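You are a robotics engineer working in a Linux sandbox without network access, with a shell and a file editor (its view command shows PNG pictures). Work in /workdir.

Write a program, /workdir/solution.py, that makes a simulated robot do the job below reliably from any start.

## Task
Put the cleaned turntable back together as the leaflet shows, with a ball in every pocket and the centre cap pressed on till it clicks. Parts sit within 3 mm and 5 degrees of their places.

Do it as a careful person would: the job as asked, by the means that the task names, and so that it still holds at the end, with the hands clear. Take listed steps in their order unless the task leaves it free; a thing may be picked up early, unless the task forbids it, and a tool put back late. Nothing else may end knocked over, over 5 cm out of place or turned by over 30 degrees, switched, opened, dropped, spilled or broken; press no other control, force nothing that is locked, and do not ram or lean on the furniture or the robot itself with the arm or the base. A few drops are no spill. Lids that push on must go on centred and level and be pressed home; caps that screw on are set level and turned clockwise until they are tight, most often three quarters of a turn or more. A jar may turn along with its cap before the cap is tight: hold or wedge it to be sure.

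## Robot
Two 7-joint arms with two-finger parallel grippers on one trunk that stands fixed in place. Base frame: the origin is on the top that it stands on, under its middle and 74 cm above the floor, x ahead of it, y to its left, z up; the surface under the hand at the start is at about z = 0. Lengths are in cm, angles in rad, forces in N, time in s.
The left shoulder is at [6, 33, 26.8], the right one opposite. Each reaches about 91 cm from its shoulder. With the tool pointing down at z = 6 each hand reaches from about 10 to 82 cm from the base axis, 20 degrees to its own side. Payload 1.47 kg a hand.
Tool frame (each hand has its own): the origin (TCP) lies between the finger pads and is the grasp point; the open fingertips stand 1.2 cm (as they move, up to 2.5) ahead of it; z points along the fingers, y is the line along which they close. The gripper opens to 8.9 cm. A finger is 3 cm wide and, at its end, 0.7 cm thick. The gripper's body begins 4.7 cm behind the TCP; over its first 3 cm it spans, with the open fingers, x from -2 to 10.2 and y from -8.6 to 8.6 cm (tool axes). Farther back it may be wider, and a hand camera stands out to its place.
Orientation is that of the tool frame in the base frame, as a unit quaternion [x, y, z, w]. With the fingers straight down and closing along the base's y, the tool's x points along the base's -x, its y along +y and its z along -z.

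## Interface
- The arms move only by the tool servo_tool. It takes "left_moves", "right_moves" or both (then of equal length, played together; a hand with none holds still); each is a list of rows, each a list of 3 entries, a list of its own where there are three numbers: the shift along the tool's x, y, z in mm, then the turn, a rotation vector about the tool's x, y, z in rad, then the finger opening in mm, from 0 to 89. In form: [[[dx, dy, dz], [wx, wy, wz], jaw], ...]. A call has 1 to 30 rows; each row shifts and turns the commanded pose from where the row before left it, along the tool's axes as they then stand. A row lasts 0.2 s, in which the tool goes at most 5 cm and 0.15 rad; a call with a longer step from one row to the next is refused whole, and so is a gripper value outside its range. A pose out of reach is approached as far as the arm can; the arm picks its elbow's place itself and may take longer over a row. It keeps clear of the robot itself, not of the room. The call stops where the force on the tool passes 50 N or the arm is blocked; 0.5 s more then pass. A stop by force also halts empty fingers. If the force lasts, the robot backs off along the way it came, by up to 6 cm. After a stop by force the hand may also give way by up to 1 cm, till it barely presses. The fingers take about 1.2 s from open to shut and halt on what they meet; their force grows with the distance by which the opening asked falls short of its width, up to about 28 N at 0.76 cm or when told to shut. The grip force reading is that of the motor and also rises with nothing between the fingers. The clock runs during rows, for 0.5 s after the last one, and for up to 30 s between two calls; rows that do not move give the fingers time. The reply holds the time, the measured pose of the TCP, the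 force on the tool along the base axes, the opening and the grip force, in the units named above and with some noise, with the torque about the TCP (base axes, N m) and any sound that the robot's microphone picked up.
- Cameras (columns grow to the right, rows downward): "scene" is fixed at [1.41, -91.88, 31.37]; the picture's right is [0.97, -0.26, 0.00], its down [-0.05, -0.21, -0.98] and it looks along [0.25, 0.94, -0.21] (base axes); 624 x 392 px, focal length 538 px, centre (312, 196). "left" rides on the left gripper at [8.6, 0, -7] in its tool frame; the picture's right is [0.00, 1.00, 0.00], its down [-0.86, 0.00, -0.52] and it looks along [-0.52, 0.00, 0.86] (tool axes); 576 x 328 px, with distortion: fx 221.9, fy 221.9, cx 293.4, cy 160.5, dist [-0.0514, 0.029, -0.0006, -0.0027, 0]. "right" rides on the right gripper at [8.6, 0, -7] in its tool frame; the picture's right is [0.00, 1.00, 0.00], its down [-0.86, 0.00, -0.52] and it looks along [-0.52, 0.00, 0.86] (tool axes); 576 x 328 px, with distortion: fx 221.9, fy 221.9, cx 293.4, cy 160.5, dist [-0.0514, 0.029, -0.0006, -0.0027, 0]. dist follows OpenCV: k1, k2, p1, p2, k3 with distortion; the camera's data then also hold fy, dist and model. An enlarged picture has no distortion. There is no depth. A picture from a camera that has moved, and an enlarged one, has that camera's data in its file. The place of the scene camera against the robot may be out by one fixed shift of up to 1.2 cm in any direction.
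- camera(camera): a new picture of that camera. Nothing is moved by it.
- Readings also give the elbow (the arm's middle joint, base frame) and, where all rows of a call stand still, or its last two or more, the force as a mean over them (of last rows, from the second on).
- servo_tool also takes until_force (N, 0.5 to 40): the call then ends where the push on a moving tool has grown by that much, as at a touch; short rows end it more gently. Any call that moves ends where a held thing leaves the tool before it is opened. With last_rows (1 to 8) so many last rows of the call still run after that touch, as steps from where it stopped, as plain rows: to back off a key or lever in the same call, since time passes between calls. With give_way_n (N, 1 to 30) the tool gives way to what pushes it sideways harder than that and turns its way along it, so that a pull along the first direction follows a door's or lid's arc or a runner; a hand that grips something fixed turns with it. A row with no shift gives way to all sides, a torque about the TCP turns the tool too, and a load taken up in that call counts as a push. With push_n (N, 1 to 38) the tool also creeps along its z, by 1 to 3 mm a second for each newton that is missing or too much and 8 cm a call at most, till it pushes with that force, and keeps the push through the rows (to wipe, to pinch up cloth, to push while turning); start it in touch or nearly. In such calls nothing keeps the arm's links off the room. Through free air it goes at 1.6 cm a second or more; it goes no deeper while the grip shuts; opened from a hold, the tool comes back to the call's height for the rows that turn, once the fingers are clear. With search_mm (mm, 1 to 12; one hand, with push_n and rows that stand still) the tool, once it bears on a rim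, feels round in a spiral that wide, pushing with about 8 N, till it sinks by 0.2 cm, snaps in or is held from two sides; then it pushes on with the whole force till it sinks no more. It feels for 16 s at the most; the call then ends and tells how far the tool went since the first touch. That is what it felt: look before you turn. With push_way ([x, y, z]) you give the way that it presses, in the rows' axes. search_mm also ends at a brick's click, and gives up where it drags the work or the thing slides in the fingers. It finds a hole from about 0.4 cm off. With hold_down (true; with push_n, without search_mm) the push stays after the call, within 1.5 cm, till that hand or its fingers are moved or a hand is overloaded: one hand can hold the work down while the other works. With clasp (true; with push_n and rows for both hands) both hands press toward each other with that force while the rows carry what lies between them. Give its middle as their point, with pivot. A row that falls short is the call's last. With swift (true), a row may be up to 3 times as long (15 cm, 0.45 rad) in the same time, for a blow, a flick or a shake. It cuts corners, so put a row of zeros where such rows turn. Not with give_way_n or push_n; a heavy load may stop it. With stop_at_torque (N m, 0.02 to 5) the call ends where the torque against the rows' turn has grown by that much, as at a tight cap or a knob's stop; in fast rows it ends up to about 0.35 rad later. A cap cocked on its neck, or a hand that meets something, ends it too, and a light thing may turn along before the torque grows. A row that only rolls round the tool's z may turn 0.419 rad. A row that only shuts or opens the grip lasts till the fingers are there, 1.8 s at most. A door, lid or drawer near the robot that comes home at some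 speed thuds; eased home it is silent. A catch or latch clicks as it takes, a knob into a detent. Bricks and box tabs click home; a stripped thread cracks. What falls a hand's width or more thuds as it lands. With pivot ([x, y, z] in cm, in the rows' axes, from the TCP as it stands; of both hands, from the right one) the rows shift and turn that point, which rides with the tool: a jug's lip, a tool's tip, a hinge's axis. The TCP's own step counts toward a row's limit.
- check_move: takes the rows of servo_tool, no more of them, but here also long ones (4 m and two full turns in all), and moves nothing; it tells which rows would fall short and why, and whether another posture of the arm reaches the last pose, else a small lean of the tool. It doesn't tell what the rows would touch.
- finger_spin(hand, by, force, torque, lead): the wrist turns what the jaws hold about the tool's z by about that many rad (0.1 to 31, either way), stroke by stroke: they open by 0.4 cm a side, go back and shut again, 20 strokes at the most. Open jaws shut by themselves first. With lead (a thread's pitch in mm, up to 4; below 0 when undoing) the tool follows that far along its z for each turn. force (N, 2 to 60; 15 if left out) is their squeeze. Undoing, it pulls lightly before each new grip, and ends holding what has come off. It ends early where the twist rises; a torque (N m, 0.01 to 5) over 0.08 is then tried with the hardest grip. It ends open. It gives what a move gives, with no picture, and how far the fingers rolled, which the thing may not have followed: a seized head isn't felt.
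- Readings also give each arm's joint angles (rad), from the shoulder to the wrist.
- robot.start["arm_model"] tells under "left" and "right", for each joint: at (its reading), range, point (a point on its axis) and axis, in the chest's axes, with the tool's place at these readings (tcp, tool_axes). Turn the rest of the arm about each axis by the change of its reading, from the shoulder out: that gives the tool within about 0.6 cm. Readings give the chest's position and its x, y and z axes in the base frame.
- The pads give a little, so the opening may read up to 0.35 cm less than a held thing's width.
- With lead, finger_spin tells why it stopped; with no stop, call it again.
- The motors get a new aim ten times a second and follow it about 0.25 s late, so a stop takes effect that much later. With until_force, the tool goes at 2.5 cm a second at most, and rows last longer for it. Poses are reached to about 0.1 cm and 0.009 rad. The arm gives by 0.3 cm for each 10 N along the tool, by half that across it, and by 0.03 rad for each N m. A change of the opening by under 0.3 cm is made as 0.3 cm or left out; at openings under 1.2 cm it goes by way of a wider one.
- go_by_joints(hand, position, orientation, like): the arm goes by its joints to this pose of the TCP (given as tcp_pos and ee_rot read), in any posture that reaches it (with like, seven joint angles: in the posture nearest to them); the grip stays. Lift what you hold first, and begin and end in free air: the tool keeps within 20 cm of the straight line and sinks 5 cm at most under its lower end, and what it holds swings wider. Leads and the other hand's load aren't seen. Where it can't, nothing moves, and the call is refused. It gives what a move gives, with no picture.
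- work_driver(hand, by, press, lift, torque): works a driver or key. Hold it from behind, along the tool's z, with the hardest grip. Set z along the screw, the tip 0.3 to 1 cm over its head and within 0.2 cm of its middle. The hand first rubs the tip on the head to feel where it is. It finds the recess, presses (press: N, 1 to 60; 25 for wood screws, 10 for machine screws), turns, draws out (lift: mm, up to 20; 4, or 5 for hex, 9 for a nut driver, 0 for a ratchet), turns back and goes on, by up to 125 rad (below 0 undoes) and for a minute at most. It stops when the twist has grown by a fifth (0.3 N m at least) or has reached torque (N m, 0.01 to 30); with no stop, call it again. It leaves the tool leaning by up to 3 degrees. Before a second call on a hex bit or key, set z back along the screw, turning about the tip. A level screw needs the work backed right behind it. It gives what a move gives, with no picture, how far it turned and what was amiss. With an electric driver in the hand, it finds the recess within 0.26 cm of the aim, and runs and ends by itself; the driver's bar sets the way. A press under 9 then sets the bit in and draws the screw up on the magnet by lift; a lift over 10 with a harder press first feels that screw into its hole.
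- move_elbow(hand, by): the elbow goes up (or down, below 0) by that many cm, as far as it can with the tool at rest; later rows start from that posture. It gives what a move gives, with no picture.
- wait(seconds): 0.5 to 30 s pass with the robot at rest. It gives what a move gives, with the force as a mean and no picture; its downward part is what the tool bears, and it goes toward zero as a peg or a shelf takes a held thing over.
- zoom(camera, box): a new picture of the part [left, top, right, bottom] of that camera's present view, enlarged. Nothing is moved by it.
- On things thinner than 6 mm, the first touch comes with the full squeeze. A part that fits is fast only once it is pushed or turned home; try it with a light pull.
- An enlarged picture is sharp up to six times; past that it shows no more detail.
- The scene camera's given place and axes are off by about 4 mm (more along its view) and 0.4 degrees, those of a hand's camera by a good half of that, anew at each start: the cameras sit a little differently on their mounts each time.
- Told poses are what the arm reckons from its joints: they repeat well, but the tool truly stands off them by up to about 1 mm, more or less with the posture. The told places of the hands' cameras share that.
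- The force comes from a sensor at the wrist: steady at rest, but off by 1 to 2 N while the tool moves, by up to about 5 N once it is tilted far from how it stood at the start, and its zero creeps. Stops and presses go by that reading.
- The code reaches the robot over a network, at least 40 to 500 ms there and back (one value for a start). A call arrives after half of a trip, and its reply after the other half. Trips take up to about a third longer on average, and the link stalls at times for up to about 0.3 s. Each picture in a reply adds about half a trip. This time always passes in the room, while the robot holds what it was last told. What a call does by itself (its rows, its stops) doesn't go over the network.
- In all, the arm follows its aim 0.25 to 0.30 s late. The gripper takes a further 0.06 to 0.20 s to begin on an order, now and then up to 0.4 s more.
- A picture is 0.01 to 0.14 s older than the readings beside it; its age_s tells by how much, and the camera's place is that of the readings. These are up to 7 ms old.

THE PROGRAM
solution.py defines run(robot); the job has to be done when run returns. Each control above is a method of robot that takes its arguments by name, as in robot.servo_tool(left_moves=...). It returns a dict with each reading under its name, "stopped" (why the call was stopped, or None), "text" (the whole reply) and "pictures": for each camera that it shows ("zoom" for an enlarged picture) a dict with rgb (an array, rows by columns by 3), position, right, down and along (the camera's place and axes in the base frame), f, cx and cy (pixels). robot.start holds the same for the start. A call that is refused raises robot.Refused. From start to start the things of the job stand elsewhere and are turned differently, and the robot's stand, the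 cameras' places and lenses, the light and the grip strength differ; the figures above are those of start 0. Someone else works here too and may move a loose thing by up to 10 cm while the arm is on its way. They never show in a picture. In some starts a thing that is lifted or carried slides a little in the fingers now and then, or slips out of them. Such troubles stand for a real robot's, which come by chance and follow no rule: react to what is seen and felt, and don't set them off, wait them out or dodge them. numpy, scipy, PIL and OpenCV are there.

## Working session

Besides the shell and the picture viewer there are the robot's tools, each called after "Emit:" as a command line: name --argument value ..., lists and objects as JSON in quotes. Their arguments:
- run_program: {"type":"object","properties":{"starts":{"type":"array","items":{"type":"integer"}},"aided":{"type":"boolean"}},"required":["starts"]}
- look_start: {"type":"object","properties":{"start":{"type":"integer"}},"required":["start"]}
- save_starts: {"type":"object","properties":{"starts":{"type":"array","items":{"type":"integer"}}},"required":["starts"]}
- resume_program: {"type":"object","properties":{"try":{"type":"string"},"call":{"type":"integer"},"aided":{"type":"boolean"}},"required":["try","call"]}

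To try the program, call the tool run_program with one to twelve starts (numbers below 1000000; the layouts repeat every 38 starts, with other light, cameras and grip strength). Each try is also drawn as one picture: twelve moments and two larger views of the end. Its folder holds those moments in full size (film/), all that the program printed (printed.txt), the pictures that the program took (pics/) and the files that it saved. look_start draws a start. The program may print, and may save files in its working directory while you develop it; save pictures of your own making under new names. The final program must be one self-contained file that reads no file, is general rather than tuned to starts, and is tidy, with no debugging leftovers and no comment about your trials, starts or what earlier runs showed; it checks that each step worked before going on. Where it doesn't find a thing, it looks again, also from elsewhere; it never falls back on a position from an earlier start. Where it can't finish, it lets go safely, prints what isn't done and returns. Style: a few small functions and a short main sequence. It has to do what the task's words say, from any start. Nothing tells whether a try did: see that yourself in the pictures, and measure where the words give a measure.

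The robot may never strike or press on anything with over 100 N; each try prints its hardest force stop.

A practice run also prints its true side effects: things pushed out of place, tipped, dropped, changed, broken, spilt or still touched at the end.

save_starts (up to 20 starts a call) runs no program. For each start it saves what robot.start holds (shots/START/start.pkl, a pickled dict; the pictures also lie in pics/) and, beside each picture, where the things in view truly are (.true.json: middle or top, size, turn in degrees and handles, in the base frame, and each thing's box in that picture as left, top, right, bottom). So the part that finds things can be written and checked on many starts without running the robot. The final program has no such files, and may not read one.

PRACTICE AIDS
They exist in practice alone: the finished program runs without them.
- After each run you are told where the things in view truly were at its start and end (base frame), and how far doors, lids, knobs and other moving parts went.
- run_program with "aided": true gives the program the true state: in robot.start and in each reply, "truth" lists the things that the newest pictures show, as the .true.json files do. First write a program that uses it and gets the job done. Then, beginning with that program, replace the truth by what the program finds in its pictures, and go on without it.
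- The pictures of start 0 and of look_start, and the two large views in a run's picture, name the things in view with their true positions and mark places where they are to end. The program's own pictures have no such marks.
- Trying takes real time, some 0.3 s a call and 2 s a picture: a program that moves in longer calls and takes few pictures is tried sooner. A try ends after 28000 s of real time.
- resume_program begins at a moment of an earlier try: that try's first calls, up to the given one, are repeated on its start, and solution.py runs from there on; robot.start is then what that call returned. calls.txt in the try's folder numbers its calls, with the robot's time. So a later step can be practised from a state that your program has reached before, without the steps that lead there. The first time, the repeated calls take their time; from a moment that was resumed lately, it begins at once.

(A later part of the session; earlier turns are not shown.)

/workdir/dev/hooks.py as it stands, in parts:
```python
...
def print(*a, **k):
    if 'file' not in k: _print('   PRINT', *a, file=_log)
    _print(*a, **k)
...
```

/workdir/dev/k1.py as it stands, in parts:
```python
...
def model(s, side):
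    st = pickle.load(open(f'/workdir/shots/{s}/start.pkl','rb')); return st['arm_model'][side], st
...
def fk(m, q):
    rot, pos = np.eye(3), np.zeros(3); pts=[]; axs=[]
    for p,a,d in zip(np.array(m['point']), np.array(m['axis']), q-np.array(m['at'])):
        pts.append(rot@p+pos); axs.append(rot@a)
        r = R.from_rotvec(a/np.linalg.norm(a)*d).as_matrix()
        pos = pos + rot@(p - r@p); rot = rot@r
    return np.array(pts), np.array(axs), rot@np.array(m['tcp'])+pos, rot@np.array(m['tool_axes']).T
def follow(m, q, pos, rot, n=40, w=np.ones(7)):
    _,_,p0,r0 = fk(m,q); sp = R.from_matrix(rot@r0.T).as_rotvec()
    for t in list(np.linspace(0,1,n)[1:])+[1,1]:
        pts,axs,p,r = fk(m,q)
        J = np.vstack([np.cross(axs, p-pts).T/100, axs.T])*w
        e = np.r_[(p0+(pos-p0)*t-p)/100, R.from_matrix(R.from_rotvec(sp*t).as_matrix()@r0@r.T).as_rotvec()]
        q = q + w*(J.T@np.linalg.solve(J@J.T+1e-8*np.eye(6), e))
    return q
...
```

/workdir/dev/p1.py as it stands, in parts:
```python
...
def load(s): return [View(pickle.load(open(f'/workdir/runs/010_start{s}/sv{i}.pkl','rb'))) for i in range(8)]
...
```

```bash
cd /workdir/runs; grep -h -A1 "measure_load" 022_start*/log.txt | grep "SEE\|MISS" | cut -c1-170; cat ../mont.py | head -30; for d in 022_start*; do grep "measure_load" $d/log.txt | awk -v d=$d '{printf "%s/v%03d\n", d, $5}'; done | while read p; do ls $p*.jpg; done > /tmp/ml.txt; wc -l /tmp/ml.txt
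```

```text
   SEE bush [ 29.59 -13.93  12.88] off [-0.1  -0.09] dr=0.098 q=0.94 s=0.61 TRUE d=[0.21 0.13] z=12.9 tilt=0 z0 12.88
   SEE cage [ 30.38 -15.09  12.78] off [0.12 0.22] dr=-0.023 q=0.99 s=0.47 TRUE d=[ 0.12 -0.11] z=12.7 tilt=0 z0 12.78
   SEE top race [ 30.05 -15.16  12.73] off [-0.17  0.01] dr=0.024 q=1.00 s=0.59 TRUE d=[0.25 0.06] z=12.8 tilt=0 z0 12.73
   SEE platter [ 32.81 -13.58  12.59] off [-0.46 -0.65] dr=-0.154 q=0.69 s=0.37 TRUE d=[ 0.19 -0.12] z=12.2 tilt=1 z0 12.59
   SEE centre cap [ 34.86 -17.24  12.79] off [ 0.09 -0.68] dr=-0.082 q=0.45 s=0.33 TRUE d=[0.04 0.54] z=12.8 tilt=0 z0 12.79
   MISS centre cap [ 30.3  -15.37  12.84] off [0.23 0.  ] dr=-0.020 q=0.34 s=0.33 TRUE d=[0.   0.07] z=12.9 tilt=0 z0 12.84
   SEE bush [29.71 -2.41 12.79] off [-0.09  0.09] dr=0.103 q=1.00 s=0.60 TRUE d=[-0.01 -0.09] z=12.8 tilt=0 z0 12.79
   MISS cage [31.02  0.4  12.82] off [-0.16  0.16] dr=0.024 q=0.40 s=0.36 TRUE d=[ 0.18 -0.3 ] z=12.7 tilt=0 z0 12.82
   SEE top race [31.27  0.33 12.87] off [-0.02  0.08] dr=0.023 q=0.92 s=0.38 TRUE d=[-0.07 -0.03] z=12.8 tilt=0 z0 12.87
   SEE bush [30.98 19.84 12.75] off [0.08 0.09] dr=-0.007 q=0.88 s=0.62 TRUE d=[-0.08 -0.04] z=12.8 tilt=1 z0 12.75
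   SEE cage [30.35 19.07 12.8 ] off [ 0.12 -0.02] dr=-0.005 q=0.97 s=0.44 TRUE d=[-0.05 -0.07] z=12.8 tilt=0 z0 12.8
   SEE top race [30.26 19.16 12.78] off [-0.08  0.16] dr=0.035 q=1.00 s=0.45 TRUE d=[ 0.04 -0.06] z=12.8 tilt=0 z0 12.78
   SEE bush [27.25 15.7  12.83] off [-0.09 -0.14] dr=-0.004 q=0.92 s=0.57 TRUE d=[0.05 0.1 ] z=12.8 tilt=1 z0 12.83
   SEE cage [25.88 14.27 12.8 ] off [ 0.39 -0.45] dr=-0.070 q=1.00 s=0.48 TRUE d=[-0.38  0.33] z=12.2 tilt=0 z0 12.8
   SEE bush [32.44 10.77 12.87] off [ 0.03 -0.  ] dr=0.002 q=0.87 s=0.57 TRUE d=[-0.04  0.03] z=12.9 tilt=1 z0 12.87
   SEE cage [30.54  9.88 12.82] off [-0.07  0.23] dr=0.061 q=0.43 s=0.38 TRUE d=[ 0.16 -0.28] z=12.8 tilt=0 z0 12.82
   SEE cage [30.42  9.9  12.73] off [-0.21  0.1 ] dr=-0.001 q=0.42 s=0.38 TRUE d=[ 0.28 -0.1 ] z=12.7 tilt=0 z0 12.73
   SEE top race [29.75  5.65 12.84] off [-0.11 -0.07] dr=0.037 q=1.00 s=0.48 TRUE d=[0.05 0.05] z=12.8 tilt=0 z0 12.84
   SEE bush [30.53  9.32 12.77] off [-0.1  -0.16] dr=-0.012 q=0.88 s=0.60 TRUE d=[-0.03  0.18] z=12.7 tilt=0 z0 12.77
   SEE cage [35.2  10.21 12.78] off [-0.12  0.02] dr=-0.010 q=0.86 s=0.49 TRUE d=[ 0.1  -0.01] z=12.7 tilt=0 z0 12.78
   SEE top race [30.45  9.63 12.81] off [-0.18 -0.03] dr=0.027 q=1.00 s=0.51 TRUE d=[ 0.15 -0.03] z=12.8 tilt=0 z0 12.81
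   SEE platter [33.23  6.09 12.35] off [-0.28 -0.95] dr=-0.118 q=0.72 s=0.36 TRUE d=[ 0.07 -0.09] z=11.9 tilt=1 z0 12.35
   MISS centre cap [30.66  9.42 12.68] off [ 0.06 -0.26] dr=0.247 q=0.45 s=0.28 TRUE d=[-0.16  0.28] z=12.7 tilt=0 z0 12.68
import cv2,numpy as np,sys,os
# mont.py dir cols scale names...
d,cols,sc=sys.argv[1],int(sys.argv[2]),float(sys.argv[3]);names=sys.argv[4:]
T=[]
for n in names:
    f=os.path.join(d,n if n.endswith(('.png','.jpg')) else n+'.png'); im=cv2.imread(f)
    W,H=int(576*sc),int(328*sc)
    t=np.zeros((H,W,3),np.uint8)
    if im is not None:
        k=min(W/im.shape[1],H/im.shape[0]); im=cv2.resize(im,None,fx=k,fy=k,interpolation=cv2.INTER_AREA if k<1 else cv2.INTER_CUBIC)[:H,:W]
        if os.environ.get('G'): im=(255*(im/255.)**float(os.environ['G'])).astype(np.uint8)
        t[:im.shape[0],:im.shape[1]]=im
    cv2.putText(t,os.path.basename(n),(4,14),0,.5,(0,255,0),1);T.append(t)
while len(T)%cols: T.append(T[0]*0)
cv2.imwrite(os.environ.get('O','/workdir/a.png'),np.vstack([np.hstack(T[i:i+cols]) for i in range(0,len(T),cols)]))
23 /tmp/ml.txt
```

```bash
cd /workdir/runs; python3 ../mont.py . 6 0.42 $(grep -v platter /tmp/ml.txt) $(grep platter /tmp/ml.txt)
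```

```text
(no output)
```

View /workdir/a.png

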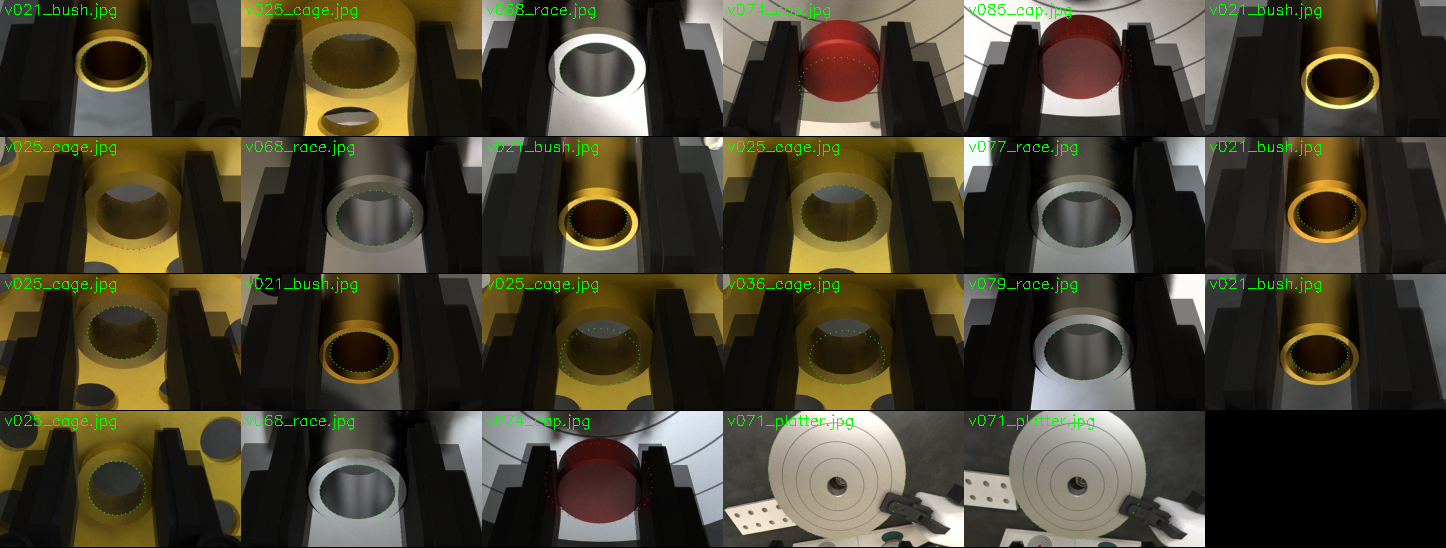

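```bash
cd /workdir/dev && cat > k2.py <<'EOF'
from k1 import *
for s,side,q in ((14,'right',[-1.426,-1.29,2.473,1.723,0.574,-0.822,-1.138]),(14,'right',[-1.403,-1.3,2.428,1.73,0.515,-0.75,-1.061]),(5,'left',[-0.072,0.888,0.599,1.941,-0.789,2.168,1.62]),(17,'left',[-1.004,1.103,0.878,1.829,-0.826,2.375,1.824])):
    m,st=model(s,side); pts,axs,p,r=fk(m,np.array(q)); print(s,side); print((pts[2:]+st['chest position']).round(1).tolist(), p+st['chest position']); print(axs[5], axs[4])
EOF
python3 k2.py; grep -h "pick_platter<\|put_platter<" ../runs/022_start9/log.txt ../runs/022_start0/log.txt | grep " t=" | cut -c1-30,60-250 | sed 's/<[a-z_<]*//' | cut -c1-190; sed -n '284,300p' ../runs/022_start17/log.txt | grep SURVEY
```

```text
14 right
[[1.9, -5.1, 34.9], [5.0, -3.5, 31.0], [25.0, 9.5, 5.2], [25.0, 9.5, 5.2], [30.5, 19.4, 10.0]] [40.909 29.771  7.032]
[-0.699  0.583 -0.414] [ 0.596  0.157 -0.787]
14 right
[[1.3, -5.2, 34.7], [4.5, -3.5, 30.8], [25.6, 9.4, 5.9], [25.6, 9.4, 5.9], [30.8, 19.9, 9.8]] [41.018 30.086  5.924]
[-0.705  0.526 -0.476] [ 0.629  0.154 -0.762]
5 left
[[28.7, 34.6, 45.3], [31.6, 31.9, 41.9], [47.1, 13.4, 16.4], [47.1, 13.4, 16.4], [41.9, 21.6, 8.8]] [34.357 34.512  8.817]
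[ 0.864  0.5   -0.055] [-0.242  0.509  0.826]
17 left
[[20.1, 55.1, 40.0], [24.3, 54.2, 37.0], [51.9, 47.3, 16.4], [51.9, 47.3, 16.4], [42.1, 47.9, 9.0]] [27.596 51.788  8.901]
[ 0.253  0.934 -0.252] [-0.655  0.357  0.666]
350 t=469.8 l [43.82, 43.57, 288 g 0.0 approach M [-0.05, -0.03, -0.01] q [-2.014, 0.778, 1.99, 2.272, -0.721, 1.328, 0.597]  
354 t=477.4 l [34.52, 50.39, 18 g 0.1 approach M [0.0, 0.05, -0.09] q [-2.772, 1.641, 1.311, 2.573, -0.67, 0.986, 0.166]  
355 t=480.7 l [34.59, 50.37, 5 g 0.0 feel M [0.04, 0.09, -0.07] q [-2.742, 1.655, 1.178, 2.529, -0.747, 0.946, 0.096]  
356 t=482.9 l [36.65, 48.21, 5 g 0.1 feel M [0.02, 0.05, -0.07] q [-2.683, 1.651, 1.148, 2.571, -0.789, 0.852, 0.14]  
357 t=486.2 l [36.4, 48.48, 5.g 0.4 pick_platter M [0.02, 0.08, -0.08] q [-2.717, 1.712, 1.101, 2.529, -0.693, 0.892, 0.031]  
358 t=487.5 l [36.41, 48.47, 5g 28.1 set_jaw M [-0.06, 0.0, -0.11] q [-2.717, 1.714, 1.101, 2.529, -0.693, 0.892, 0.026]  
359 t=489.5 l [35.64, 49.27, 80 g 28.2 pick_platter M [0.37, 0.36, -0.08] q [-2.723, 1.707, 1.084, 2.468, -0.349, 0.974, -0.225]  
360 t=496.2 r [36.05, 4.92, 332 g 0.0 travel M [0.03, 0.05, -0.01] q [-0.14, 1.18, 2.082, 1.59, -1.117, 2.042, -1.473]  
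361 t=497.9 r [34.52, 7.03, 28 g 0.0 travel M [0.04, 0.06, 0.0] q [-0.124, 1.267, 2.03, 1.703, -1.173, 1.962, -1.532]  
364 t=503.6 l [35.63, 15.77, 1.0 g 27.7 approach M [0.55, -0.13, 0.1] q [-1.745, 1.742, 1.218, 2.539, -0.354, 0.974, -0.061]  
366 t=505.2 l [35.88, 16.72, 1.0 g 27.6 slide_on M [0.5, -0.11, 0.08] q [-1.744, 1.749, 1.164, 2.489, -0.375, 1.009, -0.11]  
367 t=508.4 l [35.91, 16.66, 10 g 27.9 feel M [0.07, 0.01, 0.12] q [-1.731, 1.763, 1.117, 2.459, -0.384, 1.014, -0.152]  
368 t=510.1 l [35.92, 16.67, 10 g 0.1 set_jaw M [0.06, -0.03, 0.07] q [-1.731, 1.763, 1.117, 2.457, -0.382, 1.014, -0.155]  
369 t=511.5 l [37.32, 22.52, 10 g 0.1 shift M [0.07, -0.03, 0.12] q [-1.785, 1.731, 1.171, 2.344, -0.33, 1.187, -0.175]  
282 t=537.4 r [23.4, 12.29, 21 g 0.1 approach M [-0.03, 0.11, 0.0] q [0.089, 0.147, 1.161, 1.997, -0.147, 1.091, 0.117]  
284 t=547.3 r [30.37, -53.66, 88 g 0.0 travel M [-0.06, 0.09, 0.0] q [-0.827, -0.536, 0.091, 2.222, 0.049, 1.463, -0.052]  
288 t=553.4 l [25.45, 20.67, 181 g 0.0 approach M [-0.22, 0.02, 0.13] q [0.726, -0.031, -1.059, 2.806, 0.88, 1.379, -1.262]  
289 t=556.9 l [25.42, 20.67, 5 g 0.0 feel M [-0.18, 0.01, 0.12] q [0.675, 0.374, -0.932, 2.735, 1.107, 1.532, -1.548]  
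290 t=559.5 l [24.66, 17.74, 51 g 0.7 feel M [-0.24, 0.02, 0.13] q [0.744, 0.305, -0.895, 2.791, 1.183, 1.466, -1.515]  
291 t=563.0 l [24.76, 18.1, 5. g 0.5 pick_platter M [-0.15, 0.02, 0.15] q [0.611, 0.476, -0.812, 2.714, 1.187, 1.655, -1.621]  
292 t=564.5 l [24.76, 18.09, 599 g 28.0 set_jaw M [-0.19, 0.02, 0.17] q [0.609, 0.478, -0.81, 2.714, 1.187, 1.655, -1.623]  
293 t=567.0 l [25.05, 19.2, 8.9 g 27.4 pick_platter M [0.42, -0.1, 0.22] q [0.419, 0.654, -0.719, 2.588, 1.094, 1.953, -1.731]  
294 t=573.9 r [34.95, -14.47, 88 g 0.0 travel M [-0.03, 0.13, 0.0] q [0.222, -0.476, 0.269, 2.164, 0.119, 1.442, -2.37]  
295 t=575.5 r [34.36, -13.19, 88 g 0.1 travel M [-0.02, 0.09, 0.0] q [0.271, -0.471, 0.281, 2.297, 0.127, 1.304, -2.442]  
298 t=580.8 l [37.7, -5.11, 1499 g 27.7 approach M [0.43, -0.21, 0.36] q [0.777, 0.646, -0.48, 2.068, 1.585, 1.881, -1.105]  
300 t=583.2 l [38.2, -4.38, 1299 g 27.2 slide_on M [0.47, -0.24, 0.36] q [0.74, 0.728, -0.459, 2.028, 1.581, 1.897, -1.148]  
301 t=586.9 l [38.22, -4.42, 1.99 g 27.7 feel M [0.22, -0.06, 0.39] q [0.719, 0.785, -0.436, 2.0, 1.59, 1.906, -1.178]  
302 t=588.4 l [38.2, -4.45, 10 g 0.0 set_jaw M [0.06, -0.01, 0.37] q [0.724, 0.78, -0.44, 2.004, 1.588, 1.897, -1.175]  
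303 t=590.1 l [41.08, 0.79, 10 g 0.0 shift M [0.08, -0.02, 0.36] q [0.637, 0.829, -0.499, 1.941, 1.506, 1.995, -1.187]  
```

```bash
cd /workdir/dev && cat > k3.py <<'EOF'
from k1 import *
def polar_path(m,q0,q1,base,n=7):
    _,_,p0,r0=fk(m,q0); _,_,p1,r1=fk(m,q1); F=np.diag([1.,-1,-1])
    def pol(p,r):
        b=np.arctan2(*(p-base)[1::-1]); y,t,ro=R.from_matrix(r@F).as_euler('ZYX'); return np.array([b,np.hypot(*(p-base)[:2]),p[2],(y-b+np.pi)%(2*np.pi)-np.pi,t,ro])
    W=np.linspace(pol(p0,r0),pol(p1,r1),n); W[:,2]=max(p0[2],p1[2])
    return [(np.array([base[0]+d*np.cos(b),base[1]+d*np.sin(b),z]),R.from_euler('ZYX',[b+tw,t,ro]).as_matrix()@F) for b,d,z,tw,t,ro in W]+[(p1,r1)]
if __name__=='__main__':
  for s,side,q0,q1 in ((9,'right',[-0.827,-0.536,0.091,2.222,0.049,1.463,-0.052],[-0.14,1.18,2.082,1.59,-1.117,2.042,-1.473]),
     (0,'right',[-0.827,-0.536,0.091,2.222,0.049,1.463,-0.052],[0.222,-0.476,0.269,2.164,0.119,1.442,-2.37]),
     (14,'left',[-0.803,-0.534,0.079,2.211,0.038,1.464,-0.038],[0.284,-0.105,0.531,1.82,0.054,1.412,-2.285])):
    m,st=model(s,side); q=np.array(q0); base=np.array(m['point'][0])
    for p,r in polar_path(m,q,np.array(q1),base): q=follow(m,q,p,r,10)
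    print(q,q1)
EOF
python3 k3.py; grep -n "travel<park" ../runs/022_start9/log.txt | tail -8 | cut -c1-200; python3 - <<'EOF'
import pickle,glob,numpy as np
for s in (9,5):
  for f in sorted(glob.glob(f'/workdir/runs/022_start{s}/v*.pkl')):
    d=pickle.load(open(f,'rb')); st=d['state']; h=d['hand']
    if 'ball' in f or 'foot' in f or 'platter' in f: print(s,f[-14:-4],h[0],np.round(st[h+'_joint angles'],1).tolist(),np.round(st[h+'_elbow']).tolist())
EOF
```

```text
[ 0.194  0.034  0.722  1.693 -0.027  1.433 -2.215] [-0.14, 1.18, 2.082, 1.59, -1.117, 2.042, -1.473]
[ 0.23  -0.475  0.263  2.164  0.116  1.442 -2.367] [0.222, -0.476, 0.269, 2.164, 0.119, 1.442, -2.37]
[ 0.218 -0.109  0.592  1.82   0.062  1.412 -2.292] [0.284, -0.105, 0.531, 1.82, 0.054, 1.412, -2.285]
13:13 t=33.6 l [30.45, 53.51, 34.02] F [0.1, 0.0, -0.3] w 8.88 g 0.1 travel<park<make_way<survey<get_ready  
39:32 t=82.8 r [30.4, -53.58, 33.98] F [-0.2, -0.2, 0.1] w 8.88 g 0.0 travel<park<make_way<calibrate<get_ready  
243:225 t=288.5 l [30.5, 53.69, 33.94] F [-0.1, -0.2, 0.1] w 7.05 g 0.1 travel<park<make_way<approach<hover_over<pick<put_ball<mount  
328:306 t=398.9 r [30.32, -53.63, 33.99] F [0.5, 0.1, 0.3] w 7.05 g 0.1 travel<park<make_way<approach<hover_over<pick<put_ball<mount  
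393:370 t=518.2 r [33.5, -51.09, 33.98] F [0.2, -0.2, 0.0] w 8.88 g 0.1 travel<park<make_way<approach<press_home<check_seat<mount  
394:371 t=519.5 r [30.58, -53.65, 33.89] F [0.5, 0.1, 0.1] w 8.88 g 0.1 travel<park<make_way<approach<press_home<check_seat<mount  
427:404 t=591.5 l [30.45, 53.52, 33.94] F [0.1, 0.1, 0.0] w 0.0 g 22.9 travel<park<let_go  
9 /v009_foot r [0.1, 0.1, 0.9, 1.9, -0.0, 1.2, 1.3] [10.0, -28.0, 56.0]
9 /v010_foot r [-0.1, 0.0, 1.0, 2.2, -0.0, 0.9, 1.3] [9.0, -29.0, 56.0]
9 /v011_foot r [-0.0, 0.2, 1.1, 2.1, -0.2, 0.9, 0.2] [15.0, -29.0, 55.0]
9 /v012_foot r [-0.6, 0.2, 1.6, 2.2, -0.2, 0.9, -1.1] [14.0, -32.0, 55.0]
9 /v013_foot r [-0.4, 0.2, 1.4, 1.9, -0.2, 1.2, -1.2] [13.0, -30.0, 55.0]
9 /v014_foot l [0.3, -0.3, 0.4, 2.3, 0.2, 1.2, -1.4] [0.0, 32.0, 56.0]
9 /v015_foot l [0.3, -0.4, 0.5, 2.6, 0.2, 0.9, -1.4] [-1.0, 33.0, 56.0]
9 /v016_foot l [0.0, -0.3, 0.7, 2.5, 0.2, 0.9, -0.2] [2.0, 30.0, 56.0]
9 /v017_foot l [-0.2, -0.5, 0.9, 2.6, 0.5, 1.0, 0.9] [-5.0, 27.0, 54.0]
9 /v018_foot l [-0.2, -0.5, 0.8, 2.3, 0.4, 1.2, 1.0] [-4.0, 27.0, 54.0]
9 /v020_foot l [-0.0, -0.5, 0.7, 2.6, 0.4, 1.0, -0.3] [-5.0, 29.0, 54.0]
9 /v024_foot l [0.0, -0.2, 0.4, 2.5, 0.6, 1.0, -2.0] [4.0, 31.0, 56.0]
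9 /v026_ball l [0.2, 0.4, 0.6, 2.0, -0.3, 0.8, -0.3] [21.0, 27.0, 52.0]
9 /v031_ball l [-0.0, 0.3, 0.7, 2.2, -0.3, 0.8, 0.2] [19.0, 30.0, 53.0]
9 /v036_ball l [0.2, 0.7, 0.7, 1.6, -0.5, 1.0, -1.5] [26.0, 24.0, 47.0]
9 /v041_ball r [-0.6, 0.6, 0.9, 1.9, -0.5, 0.8, 2.3] [25.0, -41.0, 48.0]
9 /v046_ball r [-1.9, 1.3, 1.9, 2.9, -1.2, 1.4, 0.9] [0.0, -61.0, 36.0]
9 /v051_ball r [-1.0, 0.9, 1.8, 2.7, -1.1, 1.1, 1.0] [23.0, -49.0, 45.0]
9 /v056_ball r [-0.1, 0.8, 1.5, 2.3, -0.9, 1.0, 0.9] [27.0, -30.0, 47.0]
9 /v061_ball l [0.6, 0.9, 0.9, 1.5, -0.7, 1.1, 0.4] [23.0, 15.0, 43.0]
9 69_platter l [-2.0, 0.8, 2.0, 2.3, -0.7, 1.3, 0.6] [2.0, 52.0, 49.0]
9 71_platter r [-0.1, 1.3, 2.0, 1.7, -1.2, 2.0, -1.5] [34.0, -32.0, 38.0]
9 73_platter l [-1.2, 0.8, 2.0, 2.6, -0.8, 1.2, 0.6] [17.0, 49.0, 49.0]
5 /v009_foot r [0.1, 0.0, 0.9, 1.9, -0.0, 1.2, 1.3] [10.0, -28.0, 56.0]
5 /v010_foot r [-0.0, 0.0, 1.0, 2.2, -0.0, 0.9, 1.3] [9.0, -29.0, 56.0]
5 /v011_foot r [-0.1, 0.2, 1.1, 2.1, -0.3, 0.9, 0.2] [16.0, -29.0, 55.0]
5 /v012_foot r [-0.5, 0.2, 1.6, 2.2, -0.3, 0.9, -1.1] [14.0, -32.0, 56.0]
5 /v013_foot r [-0.4, 0.2, 1.4, 1.9, -0.2, 1.2, -1.2] [14.0, -30.0, 56.0]
5 /v014_foot l [0.3, -0.4, 0.4, 2.3, 0.2, 1.2, -1.4] [-0.0, 32.0, 56.0]
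5 /v015_foot l [0.3, -0.4, 0.5, 2.6, 0.2, 0.9, -1.5] [-1.0, 33.0, 56.0]
5 /v016_foot l [0.0, -0.3, 0.7, 2.5, 0.2, 0.9, -0.2] [2.0, 30.0, 56.0]
5 /v017_foot l [-0.2, -0.5, 0.8, 2.6, 0.5, 1.0, 0.9] [-5.0, 27.0, 54.0]
5 /v018_foot l [-0.2, -0.5, 0.8, 2.3, 0.4, 1.2, 1.0] [-4.0, 27.0, 54.0]
5 /v020_foot l [0.3, -0.4, 0.4, 2.6, 0.2, 1.0, -0.7] [-1.0, 33.0, 56.0]
5 /v024_foot l [0.3, -0.4, 0.5, 2.6, 0.2, 0.9, -0.2] [-1.0, 33.0, 56.0]
5 /v035_foot l [0.4, -0.4, 0.4, 2.6, 0.2, 0.9, -0.1] [-1.0, 34.0, 56.0]
5 /v037_ball l [0.6, 0.4, 0.5, 2.0, -0.3, 0.8, 0.7] [18.0, 21.0, 52.0]
5 /v042_ball l [0.5, 0.5, 0.4, 1.8, -0.2, 0.9, -1.1] [22.0, 23.0, 49.0]
5 /v047_ball r [-1.5, 1.7, 1.8, 2.5, -1.4, 1.8, -0.6] [13.0, -62.0, 25.0]
5 /v052_ball r [-1.3, 1.3, 1.6, 2.2, -1.3, 1.4, 1.4] [18.0, -59.0, 36.0]
5 /v057_ball r [-0.8, 0.9, 1.6, 2.4, -1.1, 1.1, 2.6] [25.0, -46.0, 45.0]
5 /v062_ball r [-0.7, 1.2, 1.7, 2.5, -1.2, 1.4, 1.1] [30.0, -48.0, 37.0]
5 /v067_ball r [-1.0, 1.5, 1.9, 2.8, -1.3, 1.6, 0.4] [25.0, -55.0, 30.0]
5 /v072_ball r [-0.0, 1.2, 1.6, 2.2, -1.3, 1.4, 0.8] [34.0, -29.0, 37.0]
5 80_platter l [-0.7, -0.8, 0.2, 2.7, 0.2, 1.2, 0.8] [-6.0, 21.0, 52.0]
```

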